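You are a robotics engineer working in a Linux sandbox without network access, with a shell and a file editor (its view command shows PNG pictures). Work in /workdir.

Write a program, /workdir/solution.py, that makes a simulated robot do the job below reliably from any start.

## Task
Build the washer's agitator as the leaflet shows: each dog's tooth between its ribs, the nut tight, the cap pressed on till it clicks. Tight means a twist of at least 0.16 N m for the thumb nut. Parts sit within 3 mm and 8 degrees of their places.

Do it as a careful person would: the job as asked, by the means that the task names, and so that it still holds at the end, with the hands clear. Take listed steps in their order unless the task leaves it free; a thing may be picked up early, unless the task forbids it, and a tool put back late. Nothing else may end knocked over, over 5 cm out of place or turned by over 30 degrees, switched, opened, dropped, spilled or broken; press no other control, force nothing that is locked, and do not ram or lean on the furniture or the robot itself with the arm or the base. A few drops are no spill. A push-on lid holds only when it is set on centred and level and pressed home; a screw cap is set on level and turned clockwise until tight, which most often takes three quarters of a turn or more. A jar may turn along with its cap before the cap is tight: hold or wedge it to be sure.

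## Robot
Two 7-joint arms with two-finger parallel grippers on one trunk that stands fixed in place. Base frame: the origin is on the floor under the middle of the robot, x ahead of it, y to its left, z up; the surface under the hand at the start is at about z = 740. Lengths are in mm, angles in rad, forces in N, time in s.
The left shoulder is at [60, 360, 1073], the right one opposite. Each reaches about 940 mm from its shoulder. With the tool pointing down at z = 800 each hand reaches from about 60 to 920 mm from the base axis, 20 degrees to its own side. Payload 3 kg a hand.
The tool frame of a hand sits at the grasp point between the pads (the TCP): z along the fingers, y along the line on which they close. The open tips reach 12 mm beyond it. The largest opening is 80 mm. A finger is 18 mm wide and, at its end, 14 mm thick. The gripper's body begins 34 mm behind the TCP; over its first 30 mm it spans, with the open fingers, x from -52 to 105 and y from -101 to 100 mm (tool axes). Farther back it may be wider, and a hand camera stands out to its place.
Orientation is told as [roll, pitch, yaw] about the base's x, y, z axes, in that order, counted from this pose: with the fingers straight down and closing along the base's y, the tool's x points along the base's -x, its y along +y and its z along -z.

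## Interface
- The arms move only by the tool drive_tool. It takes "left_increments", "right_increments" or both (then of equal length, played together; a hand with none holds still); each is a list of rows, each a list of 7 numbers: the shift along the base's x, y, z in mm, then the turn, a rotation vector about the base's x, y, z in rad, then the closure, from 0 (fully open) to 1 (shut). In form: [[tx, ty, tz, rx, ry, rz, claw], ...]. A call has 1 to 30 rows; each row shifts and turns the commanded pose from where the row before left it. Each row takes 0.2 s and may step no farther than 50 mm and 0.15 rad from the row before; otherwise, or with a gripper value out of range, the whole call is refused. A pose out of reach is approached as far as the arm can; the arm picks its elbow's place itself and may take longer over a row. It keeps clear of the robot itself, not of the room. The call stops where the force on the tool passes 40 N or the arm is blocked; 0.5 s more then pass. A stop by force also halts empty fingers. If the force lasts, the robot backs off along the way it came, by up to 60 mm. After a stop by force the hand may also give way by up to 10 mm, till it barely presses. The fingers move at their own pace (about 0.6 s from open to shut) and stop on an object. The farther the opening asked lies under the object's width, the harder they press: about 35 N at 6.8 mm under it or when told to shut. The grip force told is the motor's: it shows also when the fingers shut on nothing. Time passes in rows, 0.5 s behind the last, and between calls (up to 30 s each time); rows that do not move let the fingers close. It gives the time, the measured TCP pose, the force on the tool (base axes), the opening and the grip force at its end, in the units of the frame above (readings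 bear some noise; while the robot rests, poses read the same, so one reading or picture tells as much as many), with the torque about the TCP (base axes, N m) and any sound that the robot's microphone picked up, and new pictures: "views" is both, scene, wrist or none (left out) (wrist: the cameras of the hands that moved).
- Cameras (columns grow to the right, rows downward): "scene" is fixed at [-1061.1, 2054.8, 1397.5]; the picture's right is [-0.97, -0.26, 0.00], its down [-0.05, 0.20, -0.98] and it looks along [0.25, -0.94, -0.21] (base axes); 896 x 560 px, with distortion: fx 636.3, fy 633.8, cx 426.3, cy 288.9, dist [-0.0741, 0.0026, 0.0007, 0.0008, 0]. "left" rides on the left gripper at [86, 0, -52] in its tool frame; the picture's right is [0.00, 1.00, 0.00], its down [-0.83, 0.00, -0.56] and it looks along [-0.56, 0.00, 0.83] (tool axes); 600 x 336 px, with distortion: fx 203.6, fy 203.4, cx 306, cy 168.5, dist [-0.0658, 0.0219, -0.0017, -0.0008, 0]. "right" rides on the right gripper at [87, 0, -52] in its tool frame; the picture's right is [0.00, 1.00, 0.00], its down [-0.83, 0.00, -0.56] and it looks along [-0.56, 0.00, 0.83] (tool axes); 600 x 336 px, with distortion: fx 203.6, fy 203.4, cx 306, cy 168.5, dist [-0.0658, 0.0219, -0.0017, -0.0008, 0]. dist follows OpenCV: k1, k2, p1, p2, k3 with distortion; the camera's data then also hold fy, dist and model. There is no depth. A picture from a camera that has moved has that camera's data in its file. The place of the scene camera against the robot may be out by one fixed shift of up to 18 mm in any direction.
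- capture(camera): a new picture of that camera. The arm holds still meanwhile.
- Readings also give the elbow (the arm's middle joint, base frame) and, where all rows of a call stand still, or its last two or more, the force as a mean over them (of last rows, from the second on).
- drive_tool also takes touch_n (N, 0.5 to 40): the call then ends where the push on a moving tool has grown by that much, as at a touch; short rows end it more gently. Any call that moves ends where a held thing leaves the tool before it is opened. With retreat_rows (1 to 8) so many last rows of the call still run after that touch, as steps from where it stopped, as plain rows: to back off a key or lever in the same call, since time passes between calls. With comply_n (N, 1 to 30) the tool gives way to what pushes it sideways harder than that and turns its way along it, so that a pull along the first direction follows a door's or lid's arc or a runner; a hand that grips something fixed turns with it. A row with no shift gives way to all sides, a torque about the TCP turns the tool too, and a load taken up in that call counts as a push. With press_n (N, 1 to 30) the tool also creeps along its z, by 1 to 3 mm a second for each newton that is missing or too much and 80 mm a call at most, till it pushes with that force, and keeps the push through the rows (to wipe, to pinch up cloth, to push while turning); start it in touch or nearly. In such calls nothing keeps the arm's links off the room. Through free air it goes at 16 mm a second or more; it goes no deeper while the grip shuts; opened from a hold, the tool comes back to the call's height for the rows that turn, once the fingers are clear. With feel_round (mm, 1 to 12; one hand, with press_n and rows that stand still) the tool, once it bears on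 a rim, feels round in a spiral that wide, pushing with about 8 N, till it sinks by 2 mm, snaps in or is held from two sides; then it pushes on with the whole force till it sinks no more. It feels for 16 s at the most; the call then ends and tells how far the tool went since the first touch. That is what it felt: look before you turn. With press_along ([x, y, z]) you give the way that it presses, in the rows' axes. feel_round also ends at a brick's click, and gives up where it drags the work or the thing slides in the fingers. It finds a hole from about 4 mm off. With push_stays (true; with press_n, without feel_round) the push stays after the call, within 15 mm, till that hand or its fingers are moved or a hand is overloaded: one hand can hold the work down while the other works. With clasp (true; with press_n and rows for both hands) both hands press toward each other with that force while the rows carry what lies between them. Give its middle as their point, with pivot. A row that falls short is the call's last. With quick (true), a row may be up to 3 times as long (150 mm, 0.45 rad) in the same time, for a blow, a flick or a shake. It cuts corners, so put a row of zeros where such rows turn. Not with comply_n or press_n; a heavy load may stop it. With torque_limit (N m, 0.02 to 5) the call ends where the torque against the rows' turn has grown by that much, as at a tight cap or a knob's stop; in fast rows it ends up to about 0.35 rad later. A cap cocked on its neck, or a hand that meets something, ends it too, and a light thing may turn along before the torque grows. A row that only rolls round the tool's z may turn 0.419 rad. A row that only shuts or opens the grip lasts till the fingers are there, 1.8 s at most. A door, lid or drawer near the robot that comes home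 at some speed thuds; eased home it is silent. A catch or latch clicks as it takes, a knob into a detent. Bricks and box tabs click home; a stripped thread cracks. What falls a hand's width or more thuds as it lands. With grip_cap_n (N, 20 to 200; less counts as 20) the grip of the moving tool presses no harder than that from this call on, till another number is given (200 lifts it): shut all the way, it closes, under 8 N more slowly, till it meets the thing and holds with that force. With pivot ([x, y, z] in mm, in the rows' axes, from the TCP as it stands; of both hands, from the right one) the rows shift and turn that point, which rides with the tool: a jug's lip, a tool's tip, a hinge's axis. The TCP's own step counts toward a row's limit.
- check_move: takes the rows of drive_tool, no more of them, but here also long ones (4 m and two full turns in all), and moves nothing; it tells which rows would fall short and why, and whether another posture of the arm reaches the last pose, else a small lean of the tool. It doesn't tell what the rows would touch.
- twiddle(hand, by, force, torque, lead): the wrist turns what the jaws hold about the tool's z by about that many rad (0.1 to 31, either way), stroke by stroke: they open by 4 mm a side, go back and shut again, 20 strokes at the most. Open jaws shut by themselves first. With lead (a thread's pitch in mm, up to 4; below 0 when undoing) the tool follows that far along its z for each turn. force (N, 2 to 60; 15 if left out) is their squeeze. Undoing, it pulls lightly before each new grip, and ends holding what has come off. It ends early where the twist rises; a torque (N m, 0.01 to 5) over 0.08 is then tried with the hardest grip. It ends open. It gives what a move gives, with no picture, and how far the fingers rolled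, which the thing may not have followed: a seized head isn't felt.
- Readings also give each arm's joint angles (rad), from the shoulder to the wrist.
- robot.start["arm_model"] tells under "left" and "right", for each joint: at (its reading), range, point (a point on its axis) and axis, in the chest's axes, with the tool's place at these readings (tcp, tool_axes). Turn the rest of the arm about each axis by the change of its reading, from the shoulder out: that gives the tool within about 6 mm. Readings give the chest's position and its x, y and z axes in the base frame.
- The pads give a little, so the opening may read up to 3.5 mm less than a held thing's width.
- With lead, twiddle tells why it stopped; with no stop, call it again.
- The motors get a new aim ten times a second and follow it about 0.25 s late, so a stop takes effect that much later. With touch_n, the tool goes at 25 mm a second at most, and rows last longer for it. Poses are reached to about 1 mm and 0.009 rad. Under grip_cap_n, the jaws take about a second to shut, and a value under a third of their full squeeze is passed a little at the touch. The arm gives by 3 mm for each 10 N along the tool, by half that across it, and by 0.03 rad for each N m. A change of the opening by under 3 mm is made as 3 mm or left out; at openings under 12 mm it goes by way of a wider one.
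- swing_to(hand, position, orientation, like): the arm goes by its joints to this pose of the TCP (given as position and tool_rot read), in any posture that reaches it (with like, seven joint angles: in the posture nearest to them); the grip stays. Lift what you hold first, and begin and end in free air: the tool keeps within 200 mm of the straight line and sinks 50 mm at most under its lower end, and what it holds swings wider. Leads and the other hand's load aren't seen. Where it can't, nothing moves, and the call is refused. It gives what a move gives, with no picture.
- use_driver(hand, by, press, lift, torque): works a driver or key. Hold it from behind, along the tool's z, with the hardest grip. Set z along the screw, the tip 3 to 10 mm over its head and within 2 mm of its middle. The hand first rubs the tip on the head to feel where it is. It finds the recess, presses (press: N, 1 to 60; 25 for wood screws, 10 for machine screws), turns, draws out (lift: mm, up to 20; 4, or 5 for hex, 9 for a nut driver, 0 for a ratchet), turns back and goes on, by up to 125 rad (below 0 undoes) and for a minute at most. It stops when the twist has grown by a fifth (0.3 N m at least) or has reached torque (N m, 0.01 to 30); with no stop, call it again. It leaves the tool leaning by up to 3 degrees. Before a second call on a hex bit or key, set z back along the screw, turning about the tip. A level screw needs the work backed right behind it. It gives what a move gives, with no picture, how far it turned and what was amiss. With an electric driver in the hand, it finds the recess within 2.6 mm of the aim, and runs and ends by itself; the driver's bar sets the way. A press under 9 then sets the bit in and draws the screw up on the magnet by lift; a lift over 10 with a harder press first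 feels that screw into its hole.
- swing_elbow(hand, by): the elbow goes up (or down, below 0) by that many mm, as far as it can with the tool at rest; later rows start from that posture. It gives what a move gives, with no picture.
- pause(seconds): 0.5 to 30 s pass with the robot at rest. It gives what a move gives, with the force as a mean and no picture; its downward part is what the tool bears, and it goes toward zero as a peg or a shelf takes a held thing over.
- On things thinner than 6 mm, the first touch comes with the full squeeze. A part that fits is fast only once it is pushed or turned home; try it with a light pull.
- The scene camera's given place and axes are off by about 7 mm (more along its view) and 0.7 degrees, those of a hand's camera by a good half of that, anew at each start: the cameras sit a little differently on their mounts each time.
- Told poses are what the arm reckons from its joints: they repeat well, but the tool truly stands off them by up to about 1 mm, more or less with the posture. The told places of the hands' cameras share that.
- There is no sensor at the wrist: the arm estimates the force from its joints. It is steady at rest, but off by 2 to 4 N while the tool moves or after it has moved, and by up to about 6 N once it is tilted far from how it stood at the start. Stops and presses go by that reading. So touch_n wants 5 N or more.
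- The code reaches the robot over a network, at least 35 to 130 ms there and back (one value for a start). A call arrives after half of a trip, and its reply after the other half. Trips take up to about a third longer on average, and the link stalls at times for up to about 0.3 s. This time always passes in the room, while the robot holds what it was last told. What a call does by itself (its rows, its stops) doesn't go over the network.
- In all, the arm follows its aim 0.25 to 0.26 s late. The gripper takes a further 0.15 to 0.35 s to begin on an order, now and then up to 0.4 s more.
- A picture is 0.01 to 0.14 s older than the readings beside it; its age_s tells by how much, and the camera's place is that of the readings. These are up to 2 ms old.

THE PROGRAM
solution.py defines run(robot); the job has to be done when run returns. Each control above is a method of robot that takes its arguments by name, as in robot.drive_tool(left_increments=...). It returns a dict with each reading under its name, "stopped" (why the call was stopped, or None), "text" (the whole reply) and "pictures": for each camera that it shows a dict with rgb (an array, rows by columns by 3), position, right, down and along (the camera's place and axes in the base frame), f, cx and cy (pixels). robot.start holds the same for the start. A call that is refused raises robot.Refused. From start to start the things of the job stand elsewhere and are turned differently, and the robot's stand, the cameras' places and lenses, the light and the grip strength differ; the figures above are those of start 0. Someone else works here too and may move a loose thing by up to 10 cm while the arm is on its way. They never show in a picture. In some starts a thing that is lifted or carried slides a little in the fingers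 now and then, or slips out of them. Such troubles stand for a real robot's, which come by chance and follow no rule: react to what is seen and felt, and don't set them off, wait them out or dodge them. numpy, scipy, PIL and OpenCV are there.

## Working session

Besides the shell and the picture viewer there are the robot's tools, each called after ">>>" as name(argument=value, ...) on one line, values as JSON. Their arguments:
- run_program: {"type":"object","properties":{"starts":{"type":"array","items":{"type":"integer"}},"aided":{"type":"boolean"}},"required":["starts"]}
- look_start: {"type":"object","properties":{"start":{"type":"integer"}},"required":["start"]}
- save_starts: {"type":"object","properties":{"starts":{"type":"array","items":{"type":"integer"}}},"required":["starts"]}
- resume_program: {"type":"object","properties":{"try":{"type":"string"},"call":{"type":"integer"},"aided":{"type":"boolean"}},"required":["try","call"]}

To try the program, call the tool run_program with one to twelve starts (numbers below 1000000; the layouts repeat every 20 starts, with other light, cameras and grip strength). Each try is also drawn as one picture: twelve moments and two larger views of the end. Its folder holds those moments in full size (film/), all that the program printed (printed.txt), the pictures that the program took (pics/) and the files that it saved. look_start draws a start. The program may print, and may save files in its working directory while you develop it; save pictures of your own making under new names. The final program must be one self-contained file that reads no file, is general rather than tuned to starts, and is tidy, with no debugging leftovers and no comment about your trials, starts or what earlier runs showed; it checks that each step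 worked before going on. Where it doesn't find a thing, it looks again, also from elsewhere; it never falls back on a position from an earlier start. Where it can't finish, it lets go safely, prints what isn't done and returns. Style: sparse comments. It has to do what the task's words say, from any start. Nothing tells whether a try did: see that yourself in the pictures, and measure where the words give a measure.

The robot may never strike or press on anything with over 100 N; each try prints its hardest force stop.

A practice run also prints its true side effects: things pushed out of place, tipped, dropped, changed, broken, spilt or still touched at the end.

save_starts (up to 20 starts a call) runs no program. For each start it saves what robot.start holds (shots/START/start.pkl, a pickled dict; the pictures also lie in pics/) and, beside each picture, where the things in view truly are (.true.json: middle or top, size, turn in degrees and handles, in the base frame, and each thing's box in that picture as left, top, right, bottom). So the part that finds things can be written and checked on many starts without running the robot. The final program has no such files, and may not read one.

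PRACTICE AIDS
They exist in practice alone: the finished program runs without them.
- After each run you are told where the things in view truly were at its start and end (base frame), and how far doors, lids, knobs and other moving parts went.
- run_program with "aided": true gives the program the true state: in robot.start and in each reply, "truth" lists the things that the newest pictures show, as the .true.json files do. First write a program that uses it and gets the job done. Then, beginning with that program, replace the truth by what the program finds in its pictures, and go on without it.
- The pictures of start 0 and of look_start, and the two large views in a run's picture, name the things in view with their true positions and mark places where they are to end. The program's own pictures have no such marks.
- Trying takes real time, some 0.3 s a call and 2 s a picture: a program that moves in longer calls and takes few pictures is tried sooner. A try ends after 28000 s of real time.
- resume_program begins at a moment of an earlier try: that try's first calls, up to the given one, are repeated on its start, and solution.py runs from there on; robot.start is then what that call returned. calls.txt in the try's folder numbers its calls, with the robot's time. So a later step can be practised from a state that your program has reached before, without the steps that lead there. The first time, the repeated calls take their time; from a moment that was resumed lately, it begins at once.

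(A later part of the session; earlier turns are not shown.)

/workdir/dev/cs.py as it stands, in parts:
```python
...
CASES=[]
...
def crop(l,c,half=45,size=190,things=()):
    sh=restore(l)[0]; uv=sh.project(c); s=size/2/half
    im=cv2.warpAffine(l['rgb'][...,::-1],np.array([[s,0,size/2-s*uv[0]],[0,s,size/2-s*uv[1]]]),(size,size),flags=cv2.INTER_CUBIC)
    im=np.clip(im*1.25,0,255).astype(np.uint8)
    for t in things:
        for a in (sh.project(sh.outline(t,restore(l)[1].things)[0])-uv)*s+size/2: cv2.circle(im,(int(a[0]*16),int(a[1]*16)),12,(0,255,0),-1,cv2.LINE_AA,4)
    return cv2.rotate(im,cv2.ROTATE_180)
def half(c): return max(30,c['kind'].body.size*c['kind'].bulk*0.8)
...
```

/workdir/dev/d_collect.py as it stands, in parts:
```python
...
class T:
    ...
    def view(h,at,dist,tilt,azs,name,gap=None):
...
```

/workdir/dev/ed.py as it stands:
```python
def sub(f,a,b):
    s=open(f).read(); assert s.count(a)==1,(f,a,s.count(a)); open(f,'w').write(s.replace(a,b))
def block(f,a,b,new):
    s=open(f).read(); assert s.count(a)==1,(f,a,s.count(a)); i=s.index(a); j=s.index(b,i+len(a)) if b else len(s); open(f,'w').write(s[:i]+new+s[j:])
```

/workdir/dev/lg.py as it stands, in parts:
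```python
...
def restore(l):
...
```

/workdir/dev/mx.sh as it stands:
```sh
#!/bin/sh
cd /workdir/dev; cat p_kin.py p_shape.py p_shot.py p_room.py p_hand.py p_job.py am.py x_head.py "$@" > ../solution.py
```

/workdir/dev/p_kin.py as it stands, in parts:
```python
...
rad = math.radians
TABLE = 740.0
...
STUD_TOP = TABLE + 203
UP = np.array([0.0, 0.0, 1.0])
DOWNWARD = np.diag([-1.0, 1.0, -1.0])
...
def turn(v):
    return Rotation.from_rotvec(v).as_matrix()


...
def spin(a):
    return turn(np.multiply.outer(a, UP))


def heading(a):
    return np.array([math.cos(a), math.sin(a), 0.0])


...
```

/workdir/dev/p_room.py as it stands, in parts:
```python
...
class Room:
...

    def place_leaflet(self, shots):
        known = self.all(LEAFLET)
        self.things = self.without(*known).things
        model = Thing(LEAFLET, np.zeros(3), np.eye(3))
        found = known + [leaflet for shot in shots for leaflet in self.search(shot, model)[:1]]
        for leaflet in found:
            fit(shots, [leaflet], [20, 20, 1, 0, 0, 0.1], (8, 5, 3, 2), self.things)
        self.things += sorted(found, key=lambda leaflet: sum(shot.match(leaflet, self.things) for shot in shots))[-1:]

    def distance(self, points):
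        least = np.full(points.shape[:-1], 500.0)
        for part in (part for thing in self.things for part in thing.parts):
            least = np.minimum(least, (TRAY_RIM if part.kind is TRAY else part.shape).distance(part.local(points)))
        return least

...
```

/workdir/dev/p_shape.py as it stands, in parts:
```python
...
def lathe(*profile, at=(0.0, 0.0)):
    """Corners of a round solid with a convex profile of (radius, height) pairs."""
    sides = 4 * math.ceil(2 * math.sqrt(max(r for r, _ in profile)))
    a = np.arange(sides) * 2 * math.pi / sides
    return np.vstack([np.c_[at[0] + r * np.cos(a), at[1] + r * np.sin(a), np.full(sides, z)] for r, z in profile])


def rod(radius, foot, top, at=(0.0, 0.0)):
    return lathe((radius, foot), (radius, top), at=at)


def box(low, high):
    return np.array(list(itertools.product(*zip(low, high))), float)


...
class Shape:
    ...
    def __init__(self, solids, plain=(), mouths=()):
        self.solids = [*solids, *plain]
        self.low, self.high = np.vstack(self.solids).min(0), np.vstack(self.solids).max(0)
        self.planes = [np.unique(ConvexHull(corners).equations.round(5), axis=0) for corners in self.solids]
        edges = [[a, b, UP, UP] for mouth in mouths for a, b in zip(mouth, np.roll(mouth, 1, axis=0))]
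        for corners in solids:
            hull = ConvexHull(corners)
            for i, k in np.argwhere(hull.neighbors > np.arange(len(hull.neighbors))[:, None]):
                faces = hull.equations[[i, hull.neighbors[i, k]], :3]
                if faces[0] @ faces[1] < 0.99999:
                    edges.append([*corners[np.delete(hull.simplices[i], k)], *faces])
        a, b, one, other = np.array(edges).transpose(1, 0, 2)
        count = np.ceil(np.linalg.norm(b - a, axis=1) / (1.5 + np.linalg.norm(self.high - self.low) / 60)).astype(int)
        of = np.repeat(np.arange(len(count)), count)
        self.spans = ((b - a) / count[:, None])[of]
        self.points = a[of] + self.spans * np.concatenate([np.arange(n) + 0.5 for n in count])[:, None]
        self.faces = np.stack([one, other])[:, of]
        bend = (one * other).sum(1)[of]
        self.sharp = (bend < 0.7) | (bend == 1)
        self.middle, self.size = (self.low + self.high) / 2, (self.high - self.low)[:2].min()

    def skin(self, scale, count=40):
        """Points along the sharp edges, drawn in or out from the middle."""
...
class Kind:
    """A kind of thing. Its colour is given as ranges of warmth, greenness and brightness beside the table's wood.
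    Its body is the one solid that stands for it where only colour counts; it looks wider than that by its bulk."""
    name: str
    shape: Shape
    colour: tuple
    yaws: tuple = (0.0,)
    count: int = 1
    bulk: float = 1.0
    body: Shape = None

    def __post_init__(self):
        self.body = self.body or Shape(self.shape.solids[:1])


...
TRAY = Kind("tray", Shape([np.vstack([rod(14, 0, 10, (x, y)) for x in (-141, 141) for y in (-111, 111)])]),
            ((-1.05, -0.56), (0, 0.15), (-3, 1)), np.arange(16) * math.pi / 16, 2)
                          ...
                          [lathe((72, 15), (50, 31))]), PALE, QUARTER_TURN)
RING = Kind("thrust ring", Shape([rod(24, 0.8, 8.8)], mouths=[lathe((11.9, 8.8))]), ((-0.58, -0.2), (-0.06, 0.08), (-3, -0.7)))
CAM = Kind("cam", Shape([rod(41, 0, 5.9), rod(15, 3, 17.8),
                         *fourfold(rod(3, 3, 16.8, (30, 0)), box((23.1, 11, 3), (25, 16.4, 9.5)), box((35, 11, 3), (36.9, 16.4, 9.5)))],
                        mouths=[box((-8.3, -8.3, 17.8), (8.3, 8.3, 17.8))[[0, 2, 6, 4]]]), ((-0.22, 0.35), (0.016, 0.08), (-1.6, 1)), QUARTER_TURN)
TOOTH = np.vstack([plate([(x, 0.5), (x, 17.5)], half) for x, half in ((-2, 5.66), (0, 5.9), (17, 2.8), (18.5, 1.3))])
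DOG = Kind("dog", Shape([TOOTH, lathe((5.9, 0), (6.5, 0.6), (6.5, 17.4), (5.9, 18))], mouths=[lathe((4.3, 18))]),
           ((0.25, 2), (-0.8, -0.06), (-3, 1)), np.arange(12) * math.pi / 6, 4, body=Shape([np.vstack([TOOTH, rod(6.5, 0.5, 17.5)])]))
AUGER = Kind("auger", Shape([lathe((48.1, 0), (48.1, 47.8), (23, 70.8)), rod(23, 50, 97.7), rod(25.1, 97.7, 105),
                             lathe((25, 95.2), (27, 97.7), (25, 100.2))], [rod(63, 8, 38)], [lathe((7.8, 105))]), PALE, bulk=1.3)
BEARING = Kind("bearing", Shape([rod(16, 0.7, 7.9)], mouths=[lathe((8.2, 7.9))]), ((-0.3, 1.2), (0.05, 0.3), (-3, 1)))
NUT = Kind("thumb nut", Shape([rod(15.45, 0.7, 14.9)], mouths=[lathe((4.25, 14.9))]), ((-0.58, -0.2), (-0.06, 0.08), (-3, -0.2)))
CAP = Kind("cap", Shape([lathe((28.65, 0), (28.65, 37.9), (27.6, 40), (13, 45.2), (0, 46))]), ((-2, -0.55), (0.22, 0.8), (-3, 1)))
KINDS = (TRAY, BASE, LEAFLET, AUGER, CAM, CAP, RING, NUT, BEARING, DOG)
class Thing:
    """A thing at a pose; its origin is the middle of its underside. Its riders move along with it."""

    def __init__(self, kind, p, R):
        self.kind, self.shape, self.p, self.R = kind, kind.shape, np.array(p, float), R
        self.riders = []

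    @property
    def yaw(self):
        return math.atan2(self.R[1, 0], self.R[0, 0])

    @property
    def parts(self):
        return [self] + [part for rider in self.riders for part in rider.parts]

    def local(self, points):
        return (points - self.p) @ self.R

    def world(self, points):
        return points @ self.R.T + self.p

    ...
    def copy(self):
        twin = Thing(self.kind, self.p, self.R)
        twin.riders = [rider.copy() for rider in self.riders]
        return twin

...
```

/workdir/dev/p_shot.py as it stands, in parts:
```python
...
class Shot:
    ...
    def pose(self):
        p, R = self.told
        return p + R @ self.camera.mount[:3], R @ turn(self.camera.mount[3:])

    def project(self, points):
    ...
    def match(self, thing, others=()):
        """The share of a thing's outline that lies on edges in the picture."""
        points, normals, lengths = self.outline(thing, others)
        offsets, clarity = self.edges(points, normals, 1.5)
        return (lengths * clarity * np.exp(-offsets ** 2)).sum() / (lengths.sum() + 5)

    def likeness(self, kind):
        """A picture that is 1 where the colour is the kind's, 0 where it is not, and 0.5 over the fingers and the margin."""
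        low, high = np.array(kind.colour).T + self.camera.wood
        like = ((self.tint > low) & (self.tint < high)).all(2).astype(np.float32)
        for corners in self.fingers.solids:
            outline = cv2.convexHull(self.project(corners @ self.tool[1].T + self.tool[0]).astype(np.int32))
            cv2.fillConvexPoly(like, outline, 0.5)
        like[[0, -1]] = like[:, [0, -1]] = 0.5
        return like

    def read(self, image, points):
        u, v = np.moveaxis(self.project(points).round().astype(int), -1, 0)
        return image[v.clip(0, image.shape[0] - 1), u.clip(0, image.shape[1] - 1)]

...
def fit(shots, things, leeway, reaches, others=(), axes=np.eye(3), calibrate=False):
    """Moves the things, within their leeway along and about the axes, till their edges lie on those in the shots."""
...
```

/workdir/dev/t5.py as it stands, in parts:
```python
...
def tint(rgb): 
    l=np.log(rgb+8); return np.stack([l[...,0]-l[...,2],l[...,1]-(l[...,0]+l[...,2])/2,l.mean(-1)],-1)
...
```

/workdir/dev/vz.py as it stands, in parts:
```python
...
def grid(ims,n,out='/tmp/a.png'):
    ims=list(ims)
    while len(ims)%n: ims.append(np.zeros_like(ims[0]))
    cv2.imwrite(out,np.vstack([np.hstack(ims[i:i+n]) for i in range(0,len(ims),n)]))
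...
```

View /tmp/a.png

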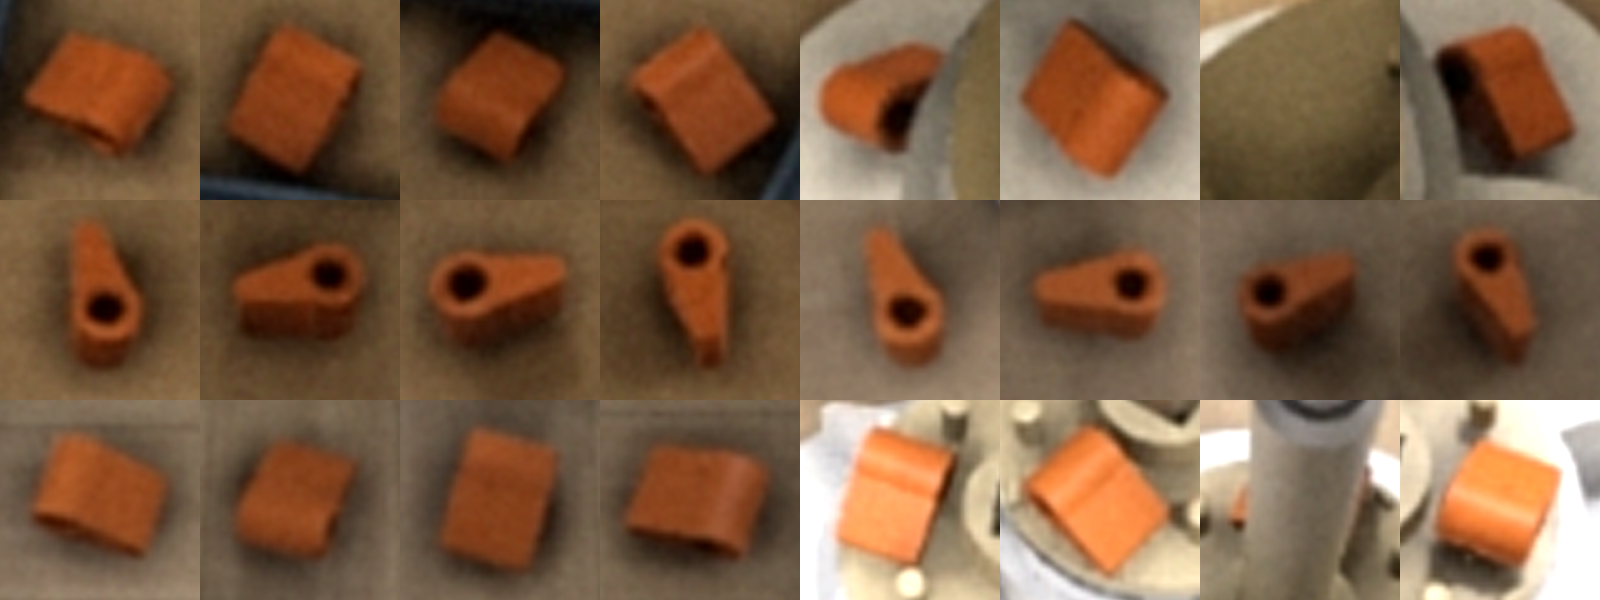

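```bash
cd /workdir/dev; export OMP_NUM_THREADS=1 OPENBLAS_NUM_THREADS=1; mkdir -p old2; cp p_*.py old2/; cat > e1.py <<'E'
from ed import *
sub('p_shape.py',"edges = [[a, b, UP, UP] for mouth in mouths for a, b in zip(mouth, np.roll(mouth, 1, axis=0))]",
"""edges = [[a, b, *[UP if a[2] > 1 else -UP] * 2] for mouth in mouths for a, b in zip(mouth, np.roll(mouth, 1, axis=0))]""")
sub('p_shape.py',"mouths=[lathe((11.9, 8.8))]","mouths=bore(11.9, 0.8, 8.8)")
sub('p_shape.py',"mouths=[lathe((4.3, 18))]","mouths=bore(4.3, 0, 18)")
sub('p_shape.py',"mouths=[lathe((8.2, 7.9))]","mouths=bore(8.2, 0.7, 7.9)")
sub('p_shape.py',"mouths=[lathe((4.25, 14.9))]","mouths=bore(4.25, 0.7, 14.9)")
sub('p_shape.py',"def box(low","def bore(radius, *heights):\n    return [lathe((radius, z)) for z in heights]\n\n\ndef box(low")
sub('p_shape.py',"[lathe((7.8, 105))]","bore(7.8, 105) + bore(44, 0)")
sub('p_shape.py',"(13, 45.2), (0, 46))])","(13, 45.2), (0, 46))], mouths=bore(26, 0))")
sub('p_shot.py',"""        for corners in self.fingers.solids:
            outline = cv2.convexHull(self.project(corners @ self.tool[1].T + self.tool[0]).astype(np.int32))
            cv2.fillConvexPoly(like, outline, 0.5)
        like[[0, -1]] = like[:, [0, -1]] = 0.5
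        return like
""","""        like[self.cover(self.fingers, *self.tool)] = like[[0, -1]] = like[:, [0, -1]] = 0.5
        return like

    def evidence(self, kind, things):
        \"\"\"A picture that is above 0 where the kind's colour shows and none of the things accounts for it.\"\"\"
        like = self.likeness(kind) - 0.5
        evidence = like.copy()
        for part in (part for thing in things if thing.kind is not TRAY for part in thing.parts):
            cover = self.cover(part.shape, part.p, part.R)
            evidence[cover] = 0 if like[cover].sum() > -0.1 * cover.sum() else np.maximum(evidence[cover], -0.1)
        return evidence
""")
sub('p_shot.py',"    def likeness(self, kind):","""    def cover(self, shape, p, R):
        \"\"\"The pixels that a shape covers at a pose.\"\"\"
        cover = np.zeros(self.tint.shape[:2], np.uint8)
        for corners in shape.solids:
            cv2.fillConvexPoly(cover, cv2.convexHull((16 * self.project(corners @ R.T + p)).astype(np.int32)), 1, shift=4)
        return cover.view(bool)

    def likeness(self, kind):""")
sub('p_room.py',"    def place_leaflet(","""    def hints(self, shots, kind, around, reach):
        \"\"\"Where round a point the shots show patches of the kind's colour and size, the strongest first.\"\"\"
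        size = np.prod(kind.shape.high - kind.shape.low) ** (1 / 3)
        step = max(size / 8, reach / 60)
        across = np.arange(-reach, reach, step)
        heights = np.arange(max(TABLE + 4, around[2] - reach), min(STUD_TOP + 30, around[2] + reach), step)
        spots = np.stack(np.meshgrid(around[0] + across, around[1] + across, heights), -1).reshape(-1, 3)
        scores = np.zeros(len(spots))
        for shot in shots:
            evidence = shot.evidence(kind, self.things)
            blur = size * shot.picture["f"] / np.linalg.norm(shot.pose[0] - around) / 3.5
            inner, outer = (cv2.GaussianBlur(evidence, (0, 0), k * blur) for k in (1, 2.5))
            scores += shot.read(np.minimum(inner - outer, inner + 0.2), spots).clip(-0.1) / len(shots)
        spots, scores = spots[scores > 0.04], scores[scores > 0.04]
        gap = self.distance(spots)
        scores *= (gap > 0) & (np.minimum(gap, spots[:, 2] - TABLE) < 0.8 * size)
        hints = []
        while len(hints) < 3 and scores.any():
            hints.append(spots[scores.argmax()])
            scores[np.linalg.norm(spots - hints[-1], axis=1) < 15 + size] = 0
        return hints

    def locate(self, shots, kind, spot):
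        \"\"\"The pose, upright or not, in which a part at the spot fits the shots best, and how well it does.\"\"\"
        shape, evidence = kind.shape, [shot.evidence(kind, self.things) for shot in shots]

        def filled(p, R):
            covers = [shot.cover(shape, p, R) for shot in shots]
            return sum(seen[cover].sum() for seen, cover in zip(evidence, covers)) / max(sum(map(np.count_nonzero, covers)), 1)

        def merit(part):
            return np.mean([shot.match(part, self.things) for shot in shots]) + filled(part.p, part.R) / 2

        leans = [np.eye(3), DOWNWARD] + [turn(rad(lean) * heading(rad(a))) for lean in range(30, 180, 30) for a in range(0, 360, 30)]
        poses = [(spot - R @ shape.middle, R) for lean in leans for R in lean @ spin(np.array(kind.yaws))]
        poses.sort(key=lambda pose: -filled(*pose))
        tries = [Thing(kind, *pose) for pose in poses[:24]]
        for reaches, keep in (((shape.size / 8 + 3, shape.size / 12 + 2, 3), 6), ((3, 2, 2, 1.5, 1.5), 1)):
            for part in tries:
                fit(shots, [part], np.repeat([20, 0.5], 3), reaches, self.things)
            tries = sorted(tries, key=merit)[-keep:]
        return tries[0], merit(tries[0])

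    def place_leaflet(""")
E
python e1.py; cat > t14.py <<'E'
from cs import *
import time
ims=[]
sel=[int(a) for a in sys.argv[1:]] or [i for i in range(len(CASES)) if i not in (21,23)]
for i in sel:
    c=CASES[i]; t0=time.time()
    far=[restore(l)[0] for l in c['far']]; near=[restore(l)[0] for l in c['near']]; room=restore(c['near'][0])[1]
    H=room.hints(far,c['kind'],np.r_[c['at'][:2],TABLE],250); t1=time.time()
    h=room.hints(near,c['kind'],c['c']+[5,-7,6],35); t2=time.time()
    if not h: print(i,'no near hint',[(a-c['c']).round() for a in H]); continue
    p,m=room.locate(near,c['kind'],h[0])
    print(i,c['kind'].name,[(a-c['c']).round() for a in H],(h[0]-c['c']).round(),'->',(p.world(p.shape.middle)-c['c']).round(1),'tilt %d vs %d'%(math.degrees(math.acos(p.R[2,2])),c['t']['tilt']),'m %.2f'%m,np.round([s.match(p,room.things) for s in near],2),'%.1f %.1f %.1f'%(t1-t0,t2-t1,time.time()-t2),flush=True)
    ims+=[crop(c['near'][k],c['c'],half(c)*(0.7 if c['kind'] is DOG else 1),things=[p]) for k in (0,1)]
grid(ims,8)
E
python t14.py
```

```text
0 dog [array([-1., -1.,  7.]), array([ 53., 103.,  -1.]), array([-22., 112.,  -1.])] [-1. -1.  4.] -> [1.4 1.  2.8] tilt 82 vs 90 m 0.86 [0.64 0.83 0.42 0.56] 0.7 0.1 2.6
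1 dog [array([-1.,  3.,  4.]), array([-17.,  94., -13.]), array([-38., 203.,   4.])] [-1.  3.  3.] -> [0.1 2.9 3.5] tilt 72 vs 57 m 0.52 [0.53 0.43 0.   0.56] 0.4 0.1 2.2
2 dog [array([-4., -2.,  3.]), array([-67., -18.,  -1.]), array([-34.,  44.,   3.])] [-3. -1. -0.] -> [-0.3  0.4  1.6] tilt 178 vs 0 m 0.92 [0.69 0.7  0.64 0.64] 0.4 0.1 2.4
3 auger [array([-2., 15., 31.]), array([-343.,  371.,   16.]), array([-76., 208., 179.])] [-0.  2. 30.] -> [ 4.2  1.1 13.5] tilt 101 vs 113 m 0.31 [0.25 0.25 0.3  0.22] 0.2 0.2 4.2
4 bearing [array([ 3., -9.,  4.]), array([224.,  24.,  21.]), array([ -72., -171.,   -4.])] [ -1. -10.  -4.] -> [ 3.7 -2.7 -7.1] tilt 121 vs 15 m 0.51 [0.44 0.31 0.42 0.43] 0.4 0.1 2.3
5 thumb nut [array([ 1., -3.,  0.]), array([-65., 110., 183.]), array([-15., 114.,  83.])] [-0. -0.  5.] -> [ 0.6 -0.   1. ] tilt 129 vs 0 m 0.52 [0.42 0.49 0.35 0.38] 0.6 0.1 2.5
6 cap [array([ 3., -4., -3.]), array([262., 229., 117.]), array([109.,  29.,  37.])] [ 3. -2. 10.] -> [ 0.9 -1.4  6.5] tilt 6 vs 180 m 0.80 [0.56 0.75 0.59 0.45] 0.2 0.1 2.8
7 dog [array([-2., -0.,  3.]), array([  2., 133.,  -5.]), array([ 10., 204.,  -5.])] [-1. -1. -0.] -> [-0.2 -0.1  0.3] tilt 1 vs 0 m 0.97 [0.68 0.74 0.7  0.77] 0.6 0.1 2.8
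8 dog [array([-1.,  5.,  7.]), array([-126.,    5.,   16.]), array([-113.,  205.,   20.])] [2. 1. 1.] -> [-0.5 -1.   3.5] tilt 113 vs 90 m 0.77 [0.63 0.5  0.54 0.46] 0.6 0.1 2.8
9 dog [array([ 82., 102., -97.]), array([-9., -2.,  3.]), array([ 74.,  77., -76.])] [2. 1. 3.] -> [-1.   0.6  2.4] tilt 76 vs 90 m 0.73 [0.53 0.8  0.3  0.62] 0.7 0.1 2.8
10 dog [array([2., 0., 3.]), array([-56.,   9.,  -1.]), array([73., -4.,  3.])] [2. 1. 1.] -> [0.1 0.3 0.9] tilt 92 vs 90 m 1.03 [0.82 0.8  0.74 0.76] 0.6 0.1 2.8
11 auger [array([-276.,  461.,   45.]), array([-276.,  105.,   45.]), array([-261.,  565.,  -44.])] [-0.  2. 15.] -> [-0.3  0.5  1.1] tilt 115 vs 115 m 0.71 [0.49 0.64 0.65 0.62] 0.2 0.2 4.5
12 bearing [array([-9., -3., -3.]), array([ -63., -212.,   14.]), array([208.,  47.,  26.])] [ 6. -8. -1.] -> [  7.9  -3.3 -10.7] tilt 79 vs 11 m 0.52 [0.43 0.37 0.46 0.46] 0.6 0.1 2.5
13 thumb nut [array([ 2.,  2., -4.]), array([-19.,  94.,  17.]), array([  2., 102.,  50.])] [-0. -0.  2.] -> [0.  0.  0.2] tilt 49 vs 0 m 0.58 [0.48 0.4  0.53 0.41] 0.7 0.1 2.5
14 cap [array([-2., -4.,  9.]), array([231., 136., 122.]), array([  25., -164.,   36.])] [-3. -2.  3.] -> [0.2 1.1 0.8] tilt 89 vs 90 m 1.00 [0.83 0.87 0.67 0.79] 0.2 0.1 3.0
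15 dog [array([-0., -3.,  3.]), array([ 116., -320.,   16.]), array([ 212., -336.,   28.])] [-1.  1.  1.] -> [-0.8  0.3  0.7] tilt 88 vs 90 m 1.04 [0.79 0.82 0.76 0.79] 0.6 0.1 2.7
16 dog [array([ 1.,  0., -1.]), array([-91.,  -8.,  -5.]), array([-82.,  13.,  20.])] [2. 1. 2.] -> [-0.8  0.3  0.6] tilt 179 vs 0 m 0.99 [0.77 0.75 0.77 0.68] 0.6 0.1 2.7
17 dog [array([-4.,  2.,  3.]), array([-159.,  -27.,    7.]), array([-63., -23.,  16.])] [-1.  1.  1.] -> [-0.5  0.3  1.1] tilt 88 vs 90 m 0.97 [0.71 0.76 0.66 0.73] 0.6 0.1 2.7
18 dog [array([-113.,   87.,  -89.]), array([ 41., 120., -89.]), array([-9., -1.,  3.])] [-1.  1.  5.] -> [-0.1 -0.3  1.2] tilt 98 vs 97 m 0.87 [0.81 0.8  0.5  0.75] 0.6 0.1 2.7
19 auger [array([  4.,   1., -28.]), array([-248.,  327.,  -58.]), array([-159.,  267.,   61.])] [ -0.   2. -29.] -> [ 0.3 -0.   0.2] tilt 6 vs 7 m 0.98 [0.83 0.75 0.78 0.78] 0.2 0.2 4.6
20 cap [array([-4., -4., 14.]), array([-4., 29., 74.]), array([  3.,  96., 154.])] [-3.  5. 28.] -> [-0.3  3.  12.8] tilt 69 vs 179 m 0.52 [0.45 0.34 0.46 0.35] 0.2 0.1 2.7
22 cam [array([-16., -10.,   2.]), array([ -41., -145.,   -4.]), array([ 33.,  27., -16.])] [  7. -11. -10.] -> [  3.9 -10.3 -11.2] tilt 92 vs 10 m 0.51 [0.29 0.27 0.3  0.32] 0.2 0.1 6.5
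24 cam [array([-1., 20., 14.]), array([184., -29.,  20.]), array([171.,  39.,  38.])] [  7.  13. -11.] -> [ 9.6 18.2 -8.7] tilt 80 vs 9 m 0.48 [0.24 0.34 0.24 0.27] 0.2 0.1 6.6
```

View /tmp/a.png

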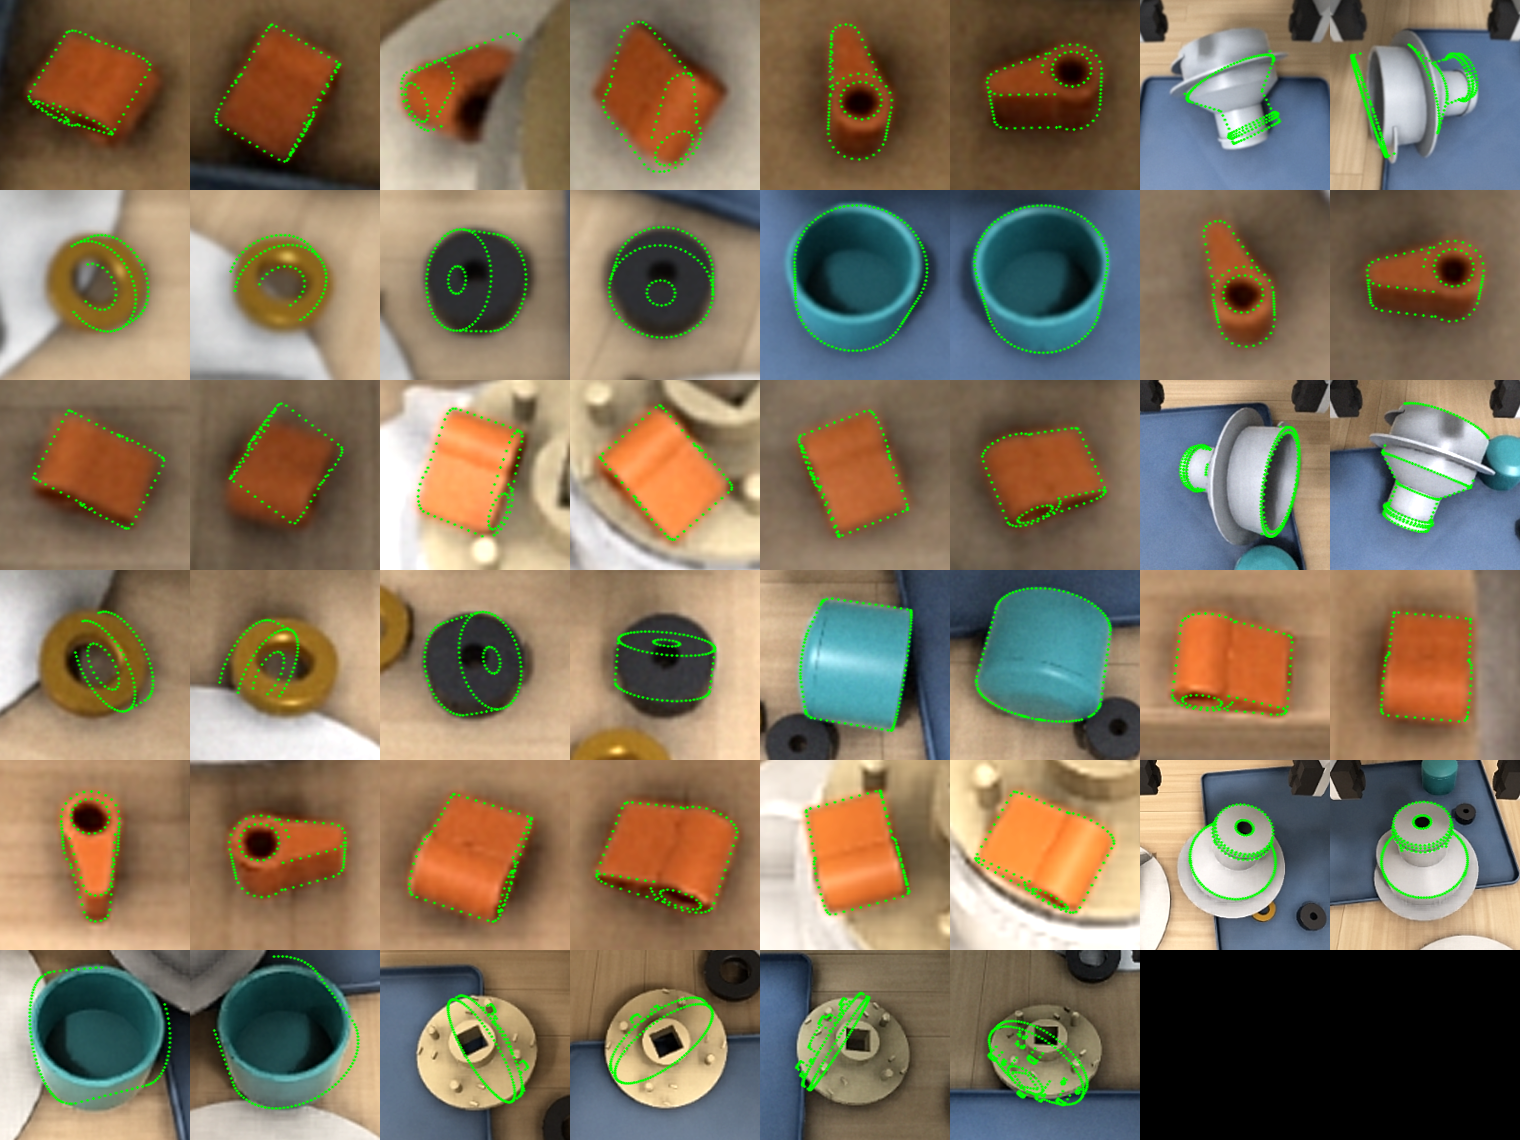

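```bash
cd /workdir/dev; export OMP_NUM_THREADS=1 OPENBLAS_NUM_THREADS=1; cat > e1.py <<'E'
from ed import *
block('p_room.py',"    def locate(","    def place_leaflet(",'''    def locate(self, shots, kind, spot):
        """The pose, upright or not, in which a part at the spot fits the shots best, and how well it does."""
        shape, evidence = kind.shape, [shot.evidence(kind, self.things) for shot in shots]
        area = sum(shot.cover(shape, spot, np.eye(3)).sum() for shot in shots) + 1

        def at(middle, R):
            return Thing(kind, middle - R @ shape.middle, R)

        def filled(part):
            return sum(seen[shot.cover(shape, part.p, part.R)].sum() for shot, seen in zip(shots, evidence)) / area

        def merit(part):
            return np.mean([shot.match(part, self.things) for shot in shots]) + filled(part) / 2

        leans = [turn(rad(lean) * heading(rad(a))) for lean in range(0, 91 if kind.reversible else 181, 30) for a in range(0, 360, 30 if lean % 180 else 360)]
        tries = [at(spot, lean @ spin(yaw)) for lean in leans for yaw in kind.yaws[::3 if kind is CAM else 1]]
        for step in shape.reach * np.array([0.3, 0.2, 0.1, 0.05]):
            tries = sorted((at(spot, part.R) for part in tries), key=filled)[-max(40, len(tries) // 2):]
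            spot = max(spot + step * np.array(list(itertools.product((0, -1, 1), repeat=3))), key=lambda s: filled(at(s, tries[-1].R)))
        tries = [at(spot, part.R) for part in tries[-30:]]
        for reaches, keep in (((shape.reach / 6 + 2, shape.reach / 10 + 2, 3), 8), ((4, 3, 2, 2, 1.5, 1.5), 1)):
            for part in tries:
                fit(shots, [part], np.repeat([20, 0.5], 3), reaches, self.things)
            tries = sorted(tries, key=merit)[-keep:]
        return tries[0], merit(tries[0])

''')
sub('p_room.py',"size = np.prod(kind.shape.high - kind.shape.low) ** (1 / 3)","size = kind.shape.reach")
sub('p_room.py',"/ 3.5","/ 3")
sub('p_shape.py',"        self.middle, self.size = (self.low + self.high) / 2, (self.high - self.low)[:2].min()\n",
"        self.middle, self.size = (self.low + self.high) / 2, (self.high - self.low)[:2].min()\n        self.reach = np.linalg.norm(self.high - self.middle)\n")
sub('p_shape.py',"    body: Shape = None\n","    body: Shape = None\n    reversible: bool = False\n")
sub('p_shape.py',"(-0.06, 0.08), (-3, -0.7)))","(-0.06, 0.08), (-3, -0.7)), reversible=True)")
sub('p_shape.py',"rod(6.5, 0.5, 17.5)])]))","rod(6.5, 0.5, 17.5)])]), reversible=True)")
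sub('p_shape.py',"(0.05, 0.3), (-3, 1)))","(0.05, 0.3), (-3, 1)), reversible=True)")
sub('p_shape.py',"(-0.06, 0.08), (-3, -0.2)))","(-0.06, 0.08), (-3, -0.2)), reversible=True)")
E
python e1.py; python t14.py
```

```text
0 dog [array([-1., -1.,  7.]), array([ 53., 103.,  -1.]), array([-22., 112.,  -1.])] [ 1. -0.  1.] -> [0.5 0.9 2.2] tilt 82 vs 90 m 1.00 [0.66 0.64 0.75 0.73] 0.4 0.1 3.2
1 dog [array([-1.,  3.,  4.]), array([-17.,  94., -13.]), array([-38., 203.,   4.])] [-1.  4.  2.] -> [0.9 0.7 1.2] tilt 58 vs 57 m 0.69 [0.74 0.8  0.   0.71] 0.4 0.1 2.9
2 dog [array([-63., -18.,  -1.]), array([-0., -2., -1.]), array([-34.,  44.,  -1.])] [-1. -0.  1.] -> [-0.3  0.4  1.6] tilt 1 vs 0 m 0.90 [0.7  0.7  0.64 0.64] 0.4 0.1 3.1
3 auger [array([-7., 15., 35.]), array([-343.,  364.,    9.]), array([-343.,  493.,   22.])] [ 9. 10. 23.] -> [0.6 0.5 1.2] tilt 112 vs 113 m 0.61 [0.54 0.5  0.64 0.55] 0.2 0.2 6.0
4 bearing [array([-1., -5.,  0.]), array([  99., -188.,   -4.]), array([ -43., -276.,   -4.])] [-1. -2. -4.] -> [0.3 0.1 0.1] tilt 15 vs 15 m 0.81 [0.62 0.62 0.84 0.67] 0.4 0.1 3.2
5 thumb nut [array([ 1., -3.,  0.]), array([-15., 114.,  83.]), array([-65., 110., 183.])] [2. 1. 2.] -> [ 0.6 -0.2  0.1] tilt 2 vs 0 m 0.81 [0.68 0.69 0.75 0.77] 0.6 0.1 3.3
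6 cap [array([ 2., -4.,  0.]), array([113.,  31.,  35.]), array([258., 229., 117.])] [-1. -1.  6.] -> [0.5 0.4 0.9] tilt 179 vs 180 m 0.91 [0.73 0.73 0.75 0.74] 0.3 0.1 4.1
7 dog [array([-2., -0.,  3.]), array([  2., 133.,  -5.]), array([ 10., 204.,  -5.])] [-1. -0. -1.] -> [-0.2 -0.1  0.3] tilt 0 vs 0 m 0.95 [0.68 0.74 0.69 0.77] 0.5 0.1 3.5
8 dog [array([-1.,  1.,  3.]), array([-126.,    5.,   16.]), array([-109.,  209.,   -1.])] [ 1. -0.  1.] -> [ 0.3 -0.2  0.7] tilt 89 vs 90 m 1.06 [0.76 0.72 0.84 0.7 ] 0.6 0.1 3.5
9 dog [array([ 82., 102., -97.]), array([ 70.,  81., -76.]), array([-5.,  2., -1.])] [ 1. -0.  2.] -> [0.2 0.9 0.5] tilt 89 vs 90 m 0.92 [0.77 0.81 0.54 0.81] 0.6 0.1 3.4
10 dog [array([2., 0., 3.]), array([-56.,   5.,   3.]), array([73., -4.,  3.])] [ 1. -0.  1.] -> [0.1 0.3 0.8] tilt 87 vs 90 m 1.09 [0.81 0.8  0.74 0.76] 0.6 0.1 3.5
11 auger [array([-276.,  467.,   34.]), array([-276.,  105.,   34.]), array([-263.,  557.,  -44.])] [-4. -3. 10.] -> [-0.2  0.4  0.8] tilt 115 vs 115 m 0.66 [0.54 0.65 0.57 0.62] 0.2 0.2 6.2
12 bearing [array([-5.,  1.,  1.]), array([208.,  55.,  30.]), array([-51.,  80.,   5.])] [ 2.  7. -0.] -> [-0.3  1.   0.2] tilt 10 vs 11 m 0.93 [0.8  0.79 0.76 0.85] 0.6 0.1 3.5
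13 thumb nut [array([ 2.,  2., -4.]), array([-11.,  98.,  21.]), array([69., 90., 21.])] [-1.  1.  5.] -> [-0.3  0.2 -0.3] tilt 1 vs 0 m 0.94 [0.87 0.85 0.88 0.81] 0.8 0.1 3.6
14 cap [array([-0., -5.,  5.]), array([  23., -168.,   34.]), array([198., 193.,  46.])] [-1. -1. -1.] -> [0.2 1.2 0.8] tilt 89 vs 90 m 0.95 [0.84 0.89 0.66 0.78] 0.3 0.1 4.1
15 dog [array([-0.,  1., -1.]), array([ 116., -332.,   -1.]), array([ 170., -132.,   78.])] [-1. -0.  1.] -> [-0.8  0.3  0.7] tilt 91 vs 90 m 1.10 [0.79 0.83 0.77 0.78] 0.5 0.1 3.6
16 dog [array([ 1.,  0., -1.]), array([-91.,  -4.,   3.]), array([  9., 229.,  -5.])] [ 1. -0.  1.] -> [-0.8  0.3  0.6] tilt 0 vs 0 m 0.97 [0.76 0.75 0.77 0.68] 0.5 0.1 3.5
17 dog [array([-0., -2.,  3.]), array([-159.,  -27.,    7.]), array([-67., -23.,  16.])] [-1. -0.  1.] -> [-0.4  0.3  1.1] tilt 90 vs 90 m 1.02 [0.71 0.76 0.67 0.73] 0.4 0.1 3.4
18 dog [array([-113.,   91.,  -93.]), array([-9., -1.,  7.]), array([ 41., 120., -93.])] [-1. -0.  4.] -> [-0.  -0.3  1.3] tilt 82 vs 97 m 0.90 [0.81 0.79 0.54 0.74] 0.4 0.1 3.6
19 auger [array([ -2.,   6., -19.]), array([-248.,  329.,  -58.]), array([-157.,  251.,   71.])] [ -4.  10. -29.] -> [ -9.4  17.4 -17.5] tilt 140 vs 7 m 0.41 [0.21 0.23 0.37 0.35] 0.2 0.2 6.1
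20 cap [array([ 2., -3., 16.]), array([ 2., 20., 74.]), array([  2.,  96., 156.])] [-1.  5. 33.] -> [ 0.2 -0.6  8.2] tilt 0 vs 179 m 0.88 [0.91 0.87 0.79 0.65] 0.2 0.1 3.5
22 cam [array([ -4.,   4., -16.]), array([-33., -40.,  35.]), array([ -70., -157.,  211.])] [ -1.   2. -16.] -> [ -1.1  -2.  -10.9] tilt 170 vs 10 m 1.07 [0.79 0.88 0.87 0.79] 0.2 0.1 6.3
24 cam [array([ 2.,  4., -4.]), array([185., -32.,  18.]), array([156.,  19.,  62.])] [ -1.   2. -11.] -> [-1.   1.2 -9.9] tilt 171 vs 9 m 1.09 [0.81 0.89 0.92 0.8 ] 0.2 0.1 6.5
```

View /tmp/a.png

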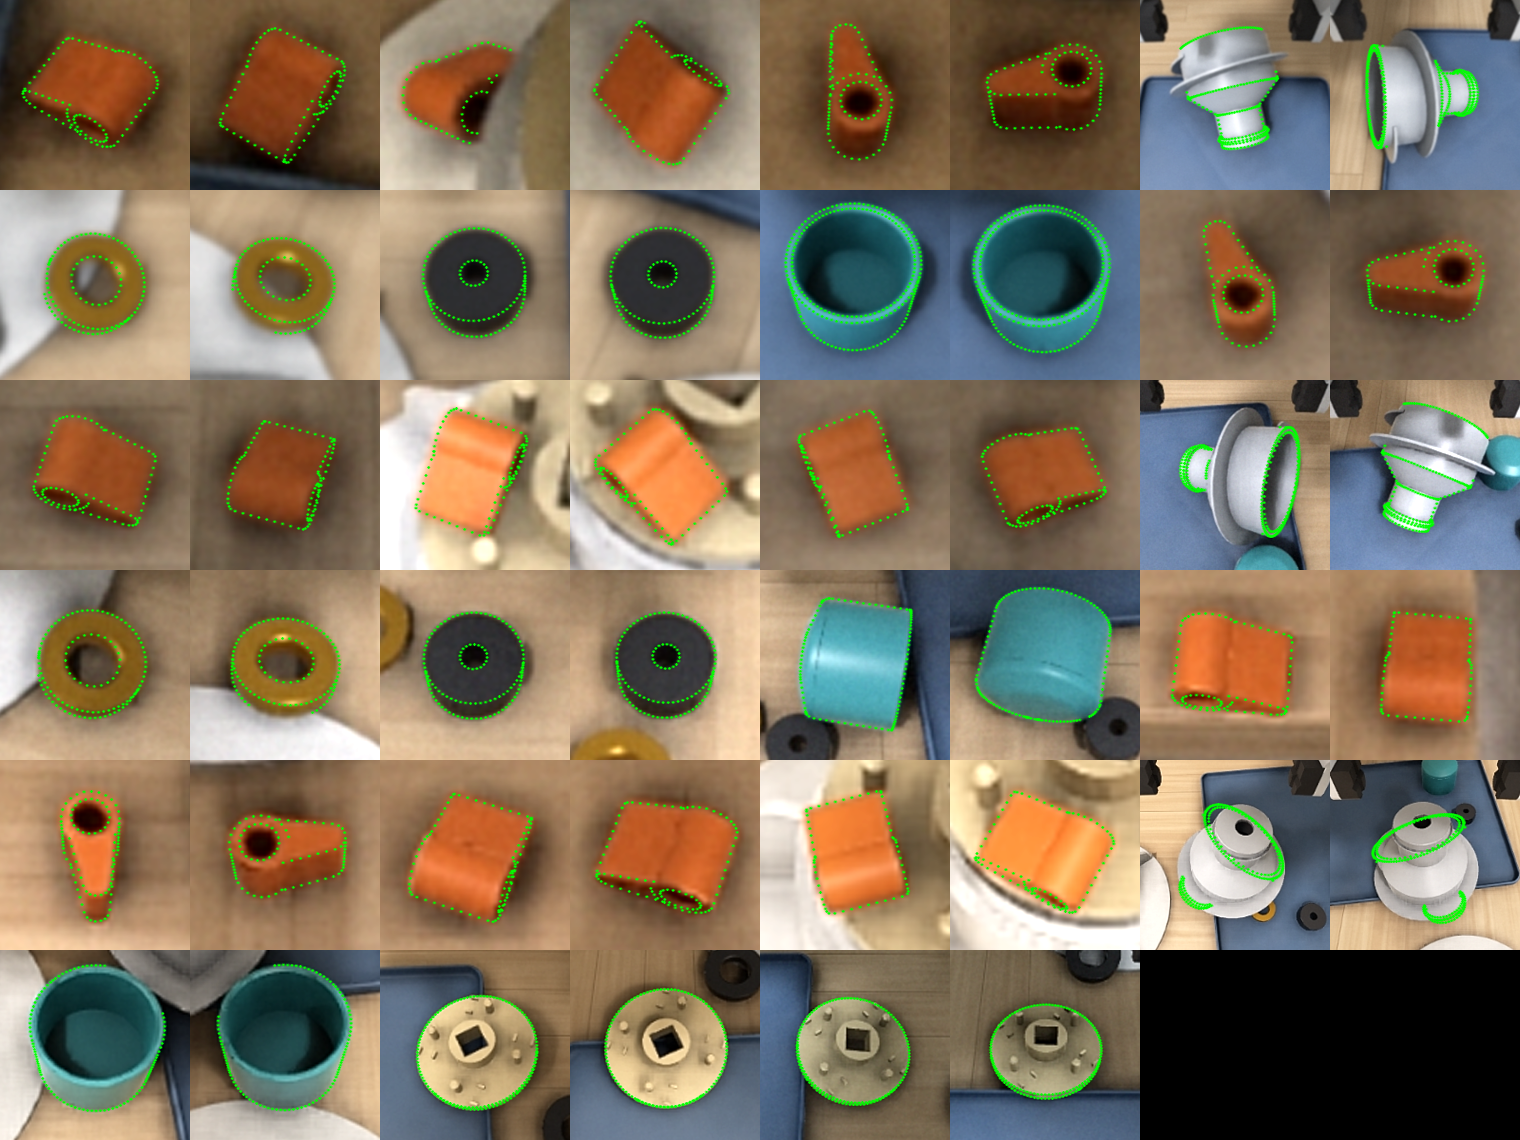

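```bash
cd /workdir/dev; export OMP_NUM_THREADS=1 OPENBLAS_NUM_THREADS=1; cat > e1.py <<'E'
from ed import *
block('p_room.py',"    def locate(","    def place_leaflet(",'''    def locate(self, shots, kind, spot):
        """The pose, upright or not, in which a part at the spot fits the shots best."""
        shape, evidence = kind.shape, [shot.evidence(kind, self.things) for shot in shots]
        area = sum(shot.cover(shape, spot, np.eye(3)).sum() for shot in shots) + 1

        def filled(part):
            return sum(seen[shot.cover(shape, part.p, part.R)].sum() for shot, seen in zip(shots, evidence)) / area

        def merit(part):
            edges = sum(shot.outline(part, self.things)[2].sum() * (shot.match(part, self.things) - 0.4) for shot in shots)
            return edges / math.sqrt(30 * area * len(shots)) + filled(part) / 2 - max(TABLE - part.corners[:, 2].min(), 0) / 30

        leans = [turn(rad(lean) * heading(rad(a))) for lean in range(0, 91 if kind.reversible else 181, 30)
                 for a in range(0, 360, 30 if lean % 180 else 360)]
        tries = [Thing(kind, spot - R @ kind.body.middle, R) for lean in leans for R in lean @ spin(np.array(kind.yaws[::3 if kind is CAM else 1]))]
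        for step, keep in ((0.25, 64), (0.15, 48), (0.1, 40), (0.06, 32), (0.04, 24)):
            shifts = step * shape.reach * np.vstack([np.zeros(3), np.eye(3), -np.eye(3)])
            tries = [max((Thing(kind, part.p + shift, part.R) for shift in shifts), key=filled) for part in sorted(tries, key=filled)[-keep:]]
        for reaches, keep in (((shape.reach / 6 + 2, shape.reach / 10 + 2, 3, 2), 8), ((4, 3, 2, 2, 1.5, 1.5), 1)):
            for part in tries:
                fit(shots, [part], np.repeat([20, 0.5], 3), reaches, self.things)
            tries = sorted(tries, key=merit)[-keep:]
        return tries[0], merit(tries[0])

''')
sub('p_shape.py',"    def local(self, points):","    @property\n    def corners(self):\n        return self.world(np.vstack(self.shape.solids))\n\n    def local(self, points):")
sub('t14.py',"grid(ims,8)","grid(ims,8) if len(sel)<13 else 0")
E
python e1.py; python t14.py 0 1 2 3 4 5 6 7 8 9 10 11 12 | cut -c1-8,70- > /tmp/o1 & python t14.py 13 14 15 16 17 18 19 20 22 24 | cut -c1-8,70- ; wait; cat /tmp/o1
```

```text
13 thumby([69., 90., 21.])] [-1.  1.  5.] -> [-0.3  0.2 -0.3] tilt 1 vs 0 m 0.53 [0.87 0.84 0.88 0.81] 0.8 0.1 5.0
14 cap [198., 193.,  46.])] [-1. -1. -1.] -> [0.2 1.2 0.8] tilt 89 vs 90 m 0.41 [0.83 0.89 0.67 0.79] 0.3 0.1 5.8
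15 dog [ 170., -132.,   78.])] [-1. -0.  1.] -> [-0.8  0.3  0.7] tilt 91 vs 90 m 0.70 [0.79 0.83 0.76 0.78] 0.6 0.1 5.4
16 dog [., 229.,  -5.])] [ 1. -0.  1.] -> [-0.9  0.3  0.6] tilt 0 vs 0 m 0.62 [0.77 0.75 0.77 0.68] 0.8 0.1 5.4
17 dog [-67., -23.,  16.])] [-1. -0.  1.] -> [-0.5  0.3  1. ] tilt 91 vs 90 m 0.65 [0.71 0.76 0.68 0.74] 0.5 0.1 5.1
18 dog [ 41., 120., -93.])] [-1. -0.  4.] -> [-0.  -0.4  1.3] tilt 80 vs 97 m 0.48 [0.81 0.78 0.52 0.75] 0.4 0.1 5.0
19 augerray([-157.,  251.,   71.])] [ -4.  10. -29.] -> [ 0.3 -0.   0.2] tilt 6 vs 7 m 0.57 [0.83 0.76 0.78 0.78] 0.2 0.2 9.3
20 cap [ 96., 156.])] [-1.  5. 33.] -> [ 0.2 -0.6  8.2] tilt 0 vs 179 m 0.23 [0.91 0.86 0.79 0.66] 0.3 0.1 5.5
22 cam [ -70., -157.,  211.])] [ -1.   2. -16.] -> [-1.2  0.1  0.6] tilt 9 vs 10 m 1.02 [0.78 0.8  0.82 0.77] 0.2 0.2 13.5
24 cam [.,  19.,  62.])] [ -1.   2. -11.] -> [-1.  -0.7  1.7] tilt 9 vs 9 m 1.04 [0.8  0.83 0.82 0.8 ] 0.2 0.2 13.8
0 dog [a, 112.,  -1.])] [ 1. -0.  1.] -> [0.5 0.9 2.3] tilt 81 vs 90 m 0.62 [0.65 0.63 0.74 0.74] 0.7 0.1 5.2
1 dog [a, 203.,   4.])] [-1.  4.  2.] -> [0.9 0.7 1.3] tilt 58 vs 57 m 0.32 [0.75 0.79 0.   0.72] 0.5 0.1 4.5
2 dog [a,  44.,  -1.])] [-1. -0.  1.] -> [-0.3  0.4  1.6] tilt 1 vs 0 m 0.54 [0.69 0.71 0.64 0.64] 0.5 0.1 5.1
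3 auger [-343.,  493.,   22.])] [ 9. 10. 23.] -> [0.6 0.6 1.2] tilt 112 vs 113 m 0.06 [0.54 0.5  0.64 0.56] 0.2 0.2 10.4
4 beariny([ -43., -276.,   -4.])] [-1. -2. -4.] -> [0.3 0.1 0.1] tilt 15 vs 15 m 0.45 [0.61 0.62 0.84 0.68] 0.5 0.1 4.5
5 thumb ([-65., 110., 183.])] [2. 1. 2.] -> [ 0.6 -0.2  0.1] tilt 2 vs 0 m 0.40 [0.65 0.68 0.75 0.77] 0.5 0.1 4.6
6 cap [a, 229., 117.])] [-1. -1.  6.] -> [0.5 0.5 0.9] tilt 179 vs 180 m 0.60 [0.72 0.73 0.76 0.73] 0.3 0.1 6.0
7 dog [a, 204.,  -5.])] [-1. -0. -1.] -> [-0.2 -0.1  0.3] tilt 0 vs 0 m 0.58 [0.68 0.74 0.7  0.77] 0.5 0.1 5.5
8 dog [a109.,  209.,   -1.])] [ 1. -0.  1.] -> [ 0.3 -0.2  0.7] tilt 90 vs 90 m 0.68 [0.76 0.71 0.84 0.7 ] 0.6 0.1 5.4
9 dog [a5.,  2., -1.])] [ 1. -0.  2.] -> [0.2 0.9 0.5] tilt 90 vs 90 m 0.50 [0.77 0.81 0.53 0.81] 0.6 0.1 5.4
10 dog [4.,  3.])] [ 1. -0.  1.] -> [0.1 0.3 0.8] tilt 87 vs 90 m 0.71 [0.82 0.8  0.73 0.76] 0.5 0.1 5.9
11 auger array([-263.,  557.,  -44.])] [-4. -3. 10.] -> [-0.2  0.4  0.9] tilt 115 vs 115 m 0.18 [0.54 0.64 0.6  0.62] 0.2 0.3 9.7
12 beari[-51.,  80.,   5.])] [ 2.  7. -0.] -> [-0.3  1.   0.2] tilt 10 vs 11 m 0.58 [0.8  0.79 0.76 0.85] 0.5 0.1 4.7
```

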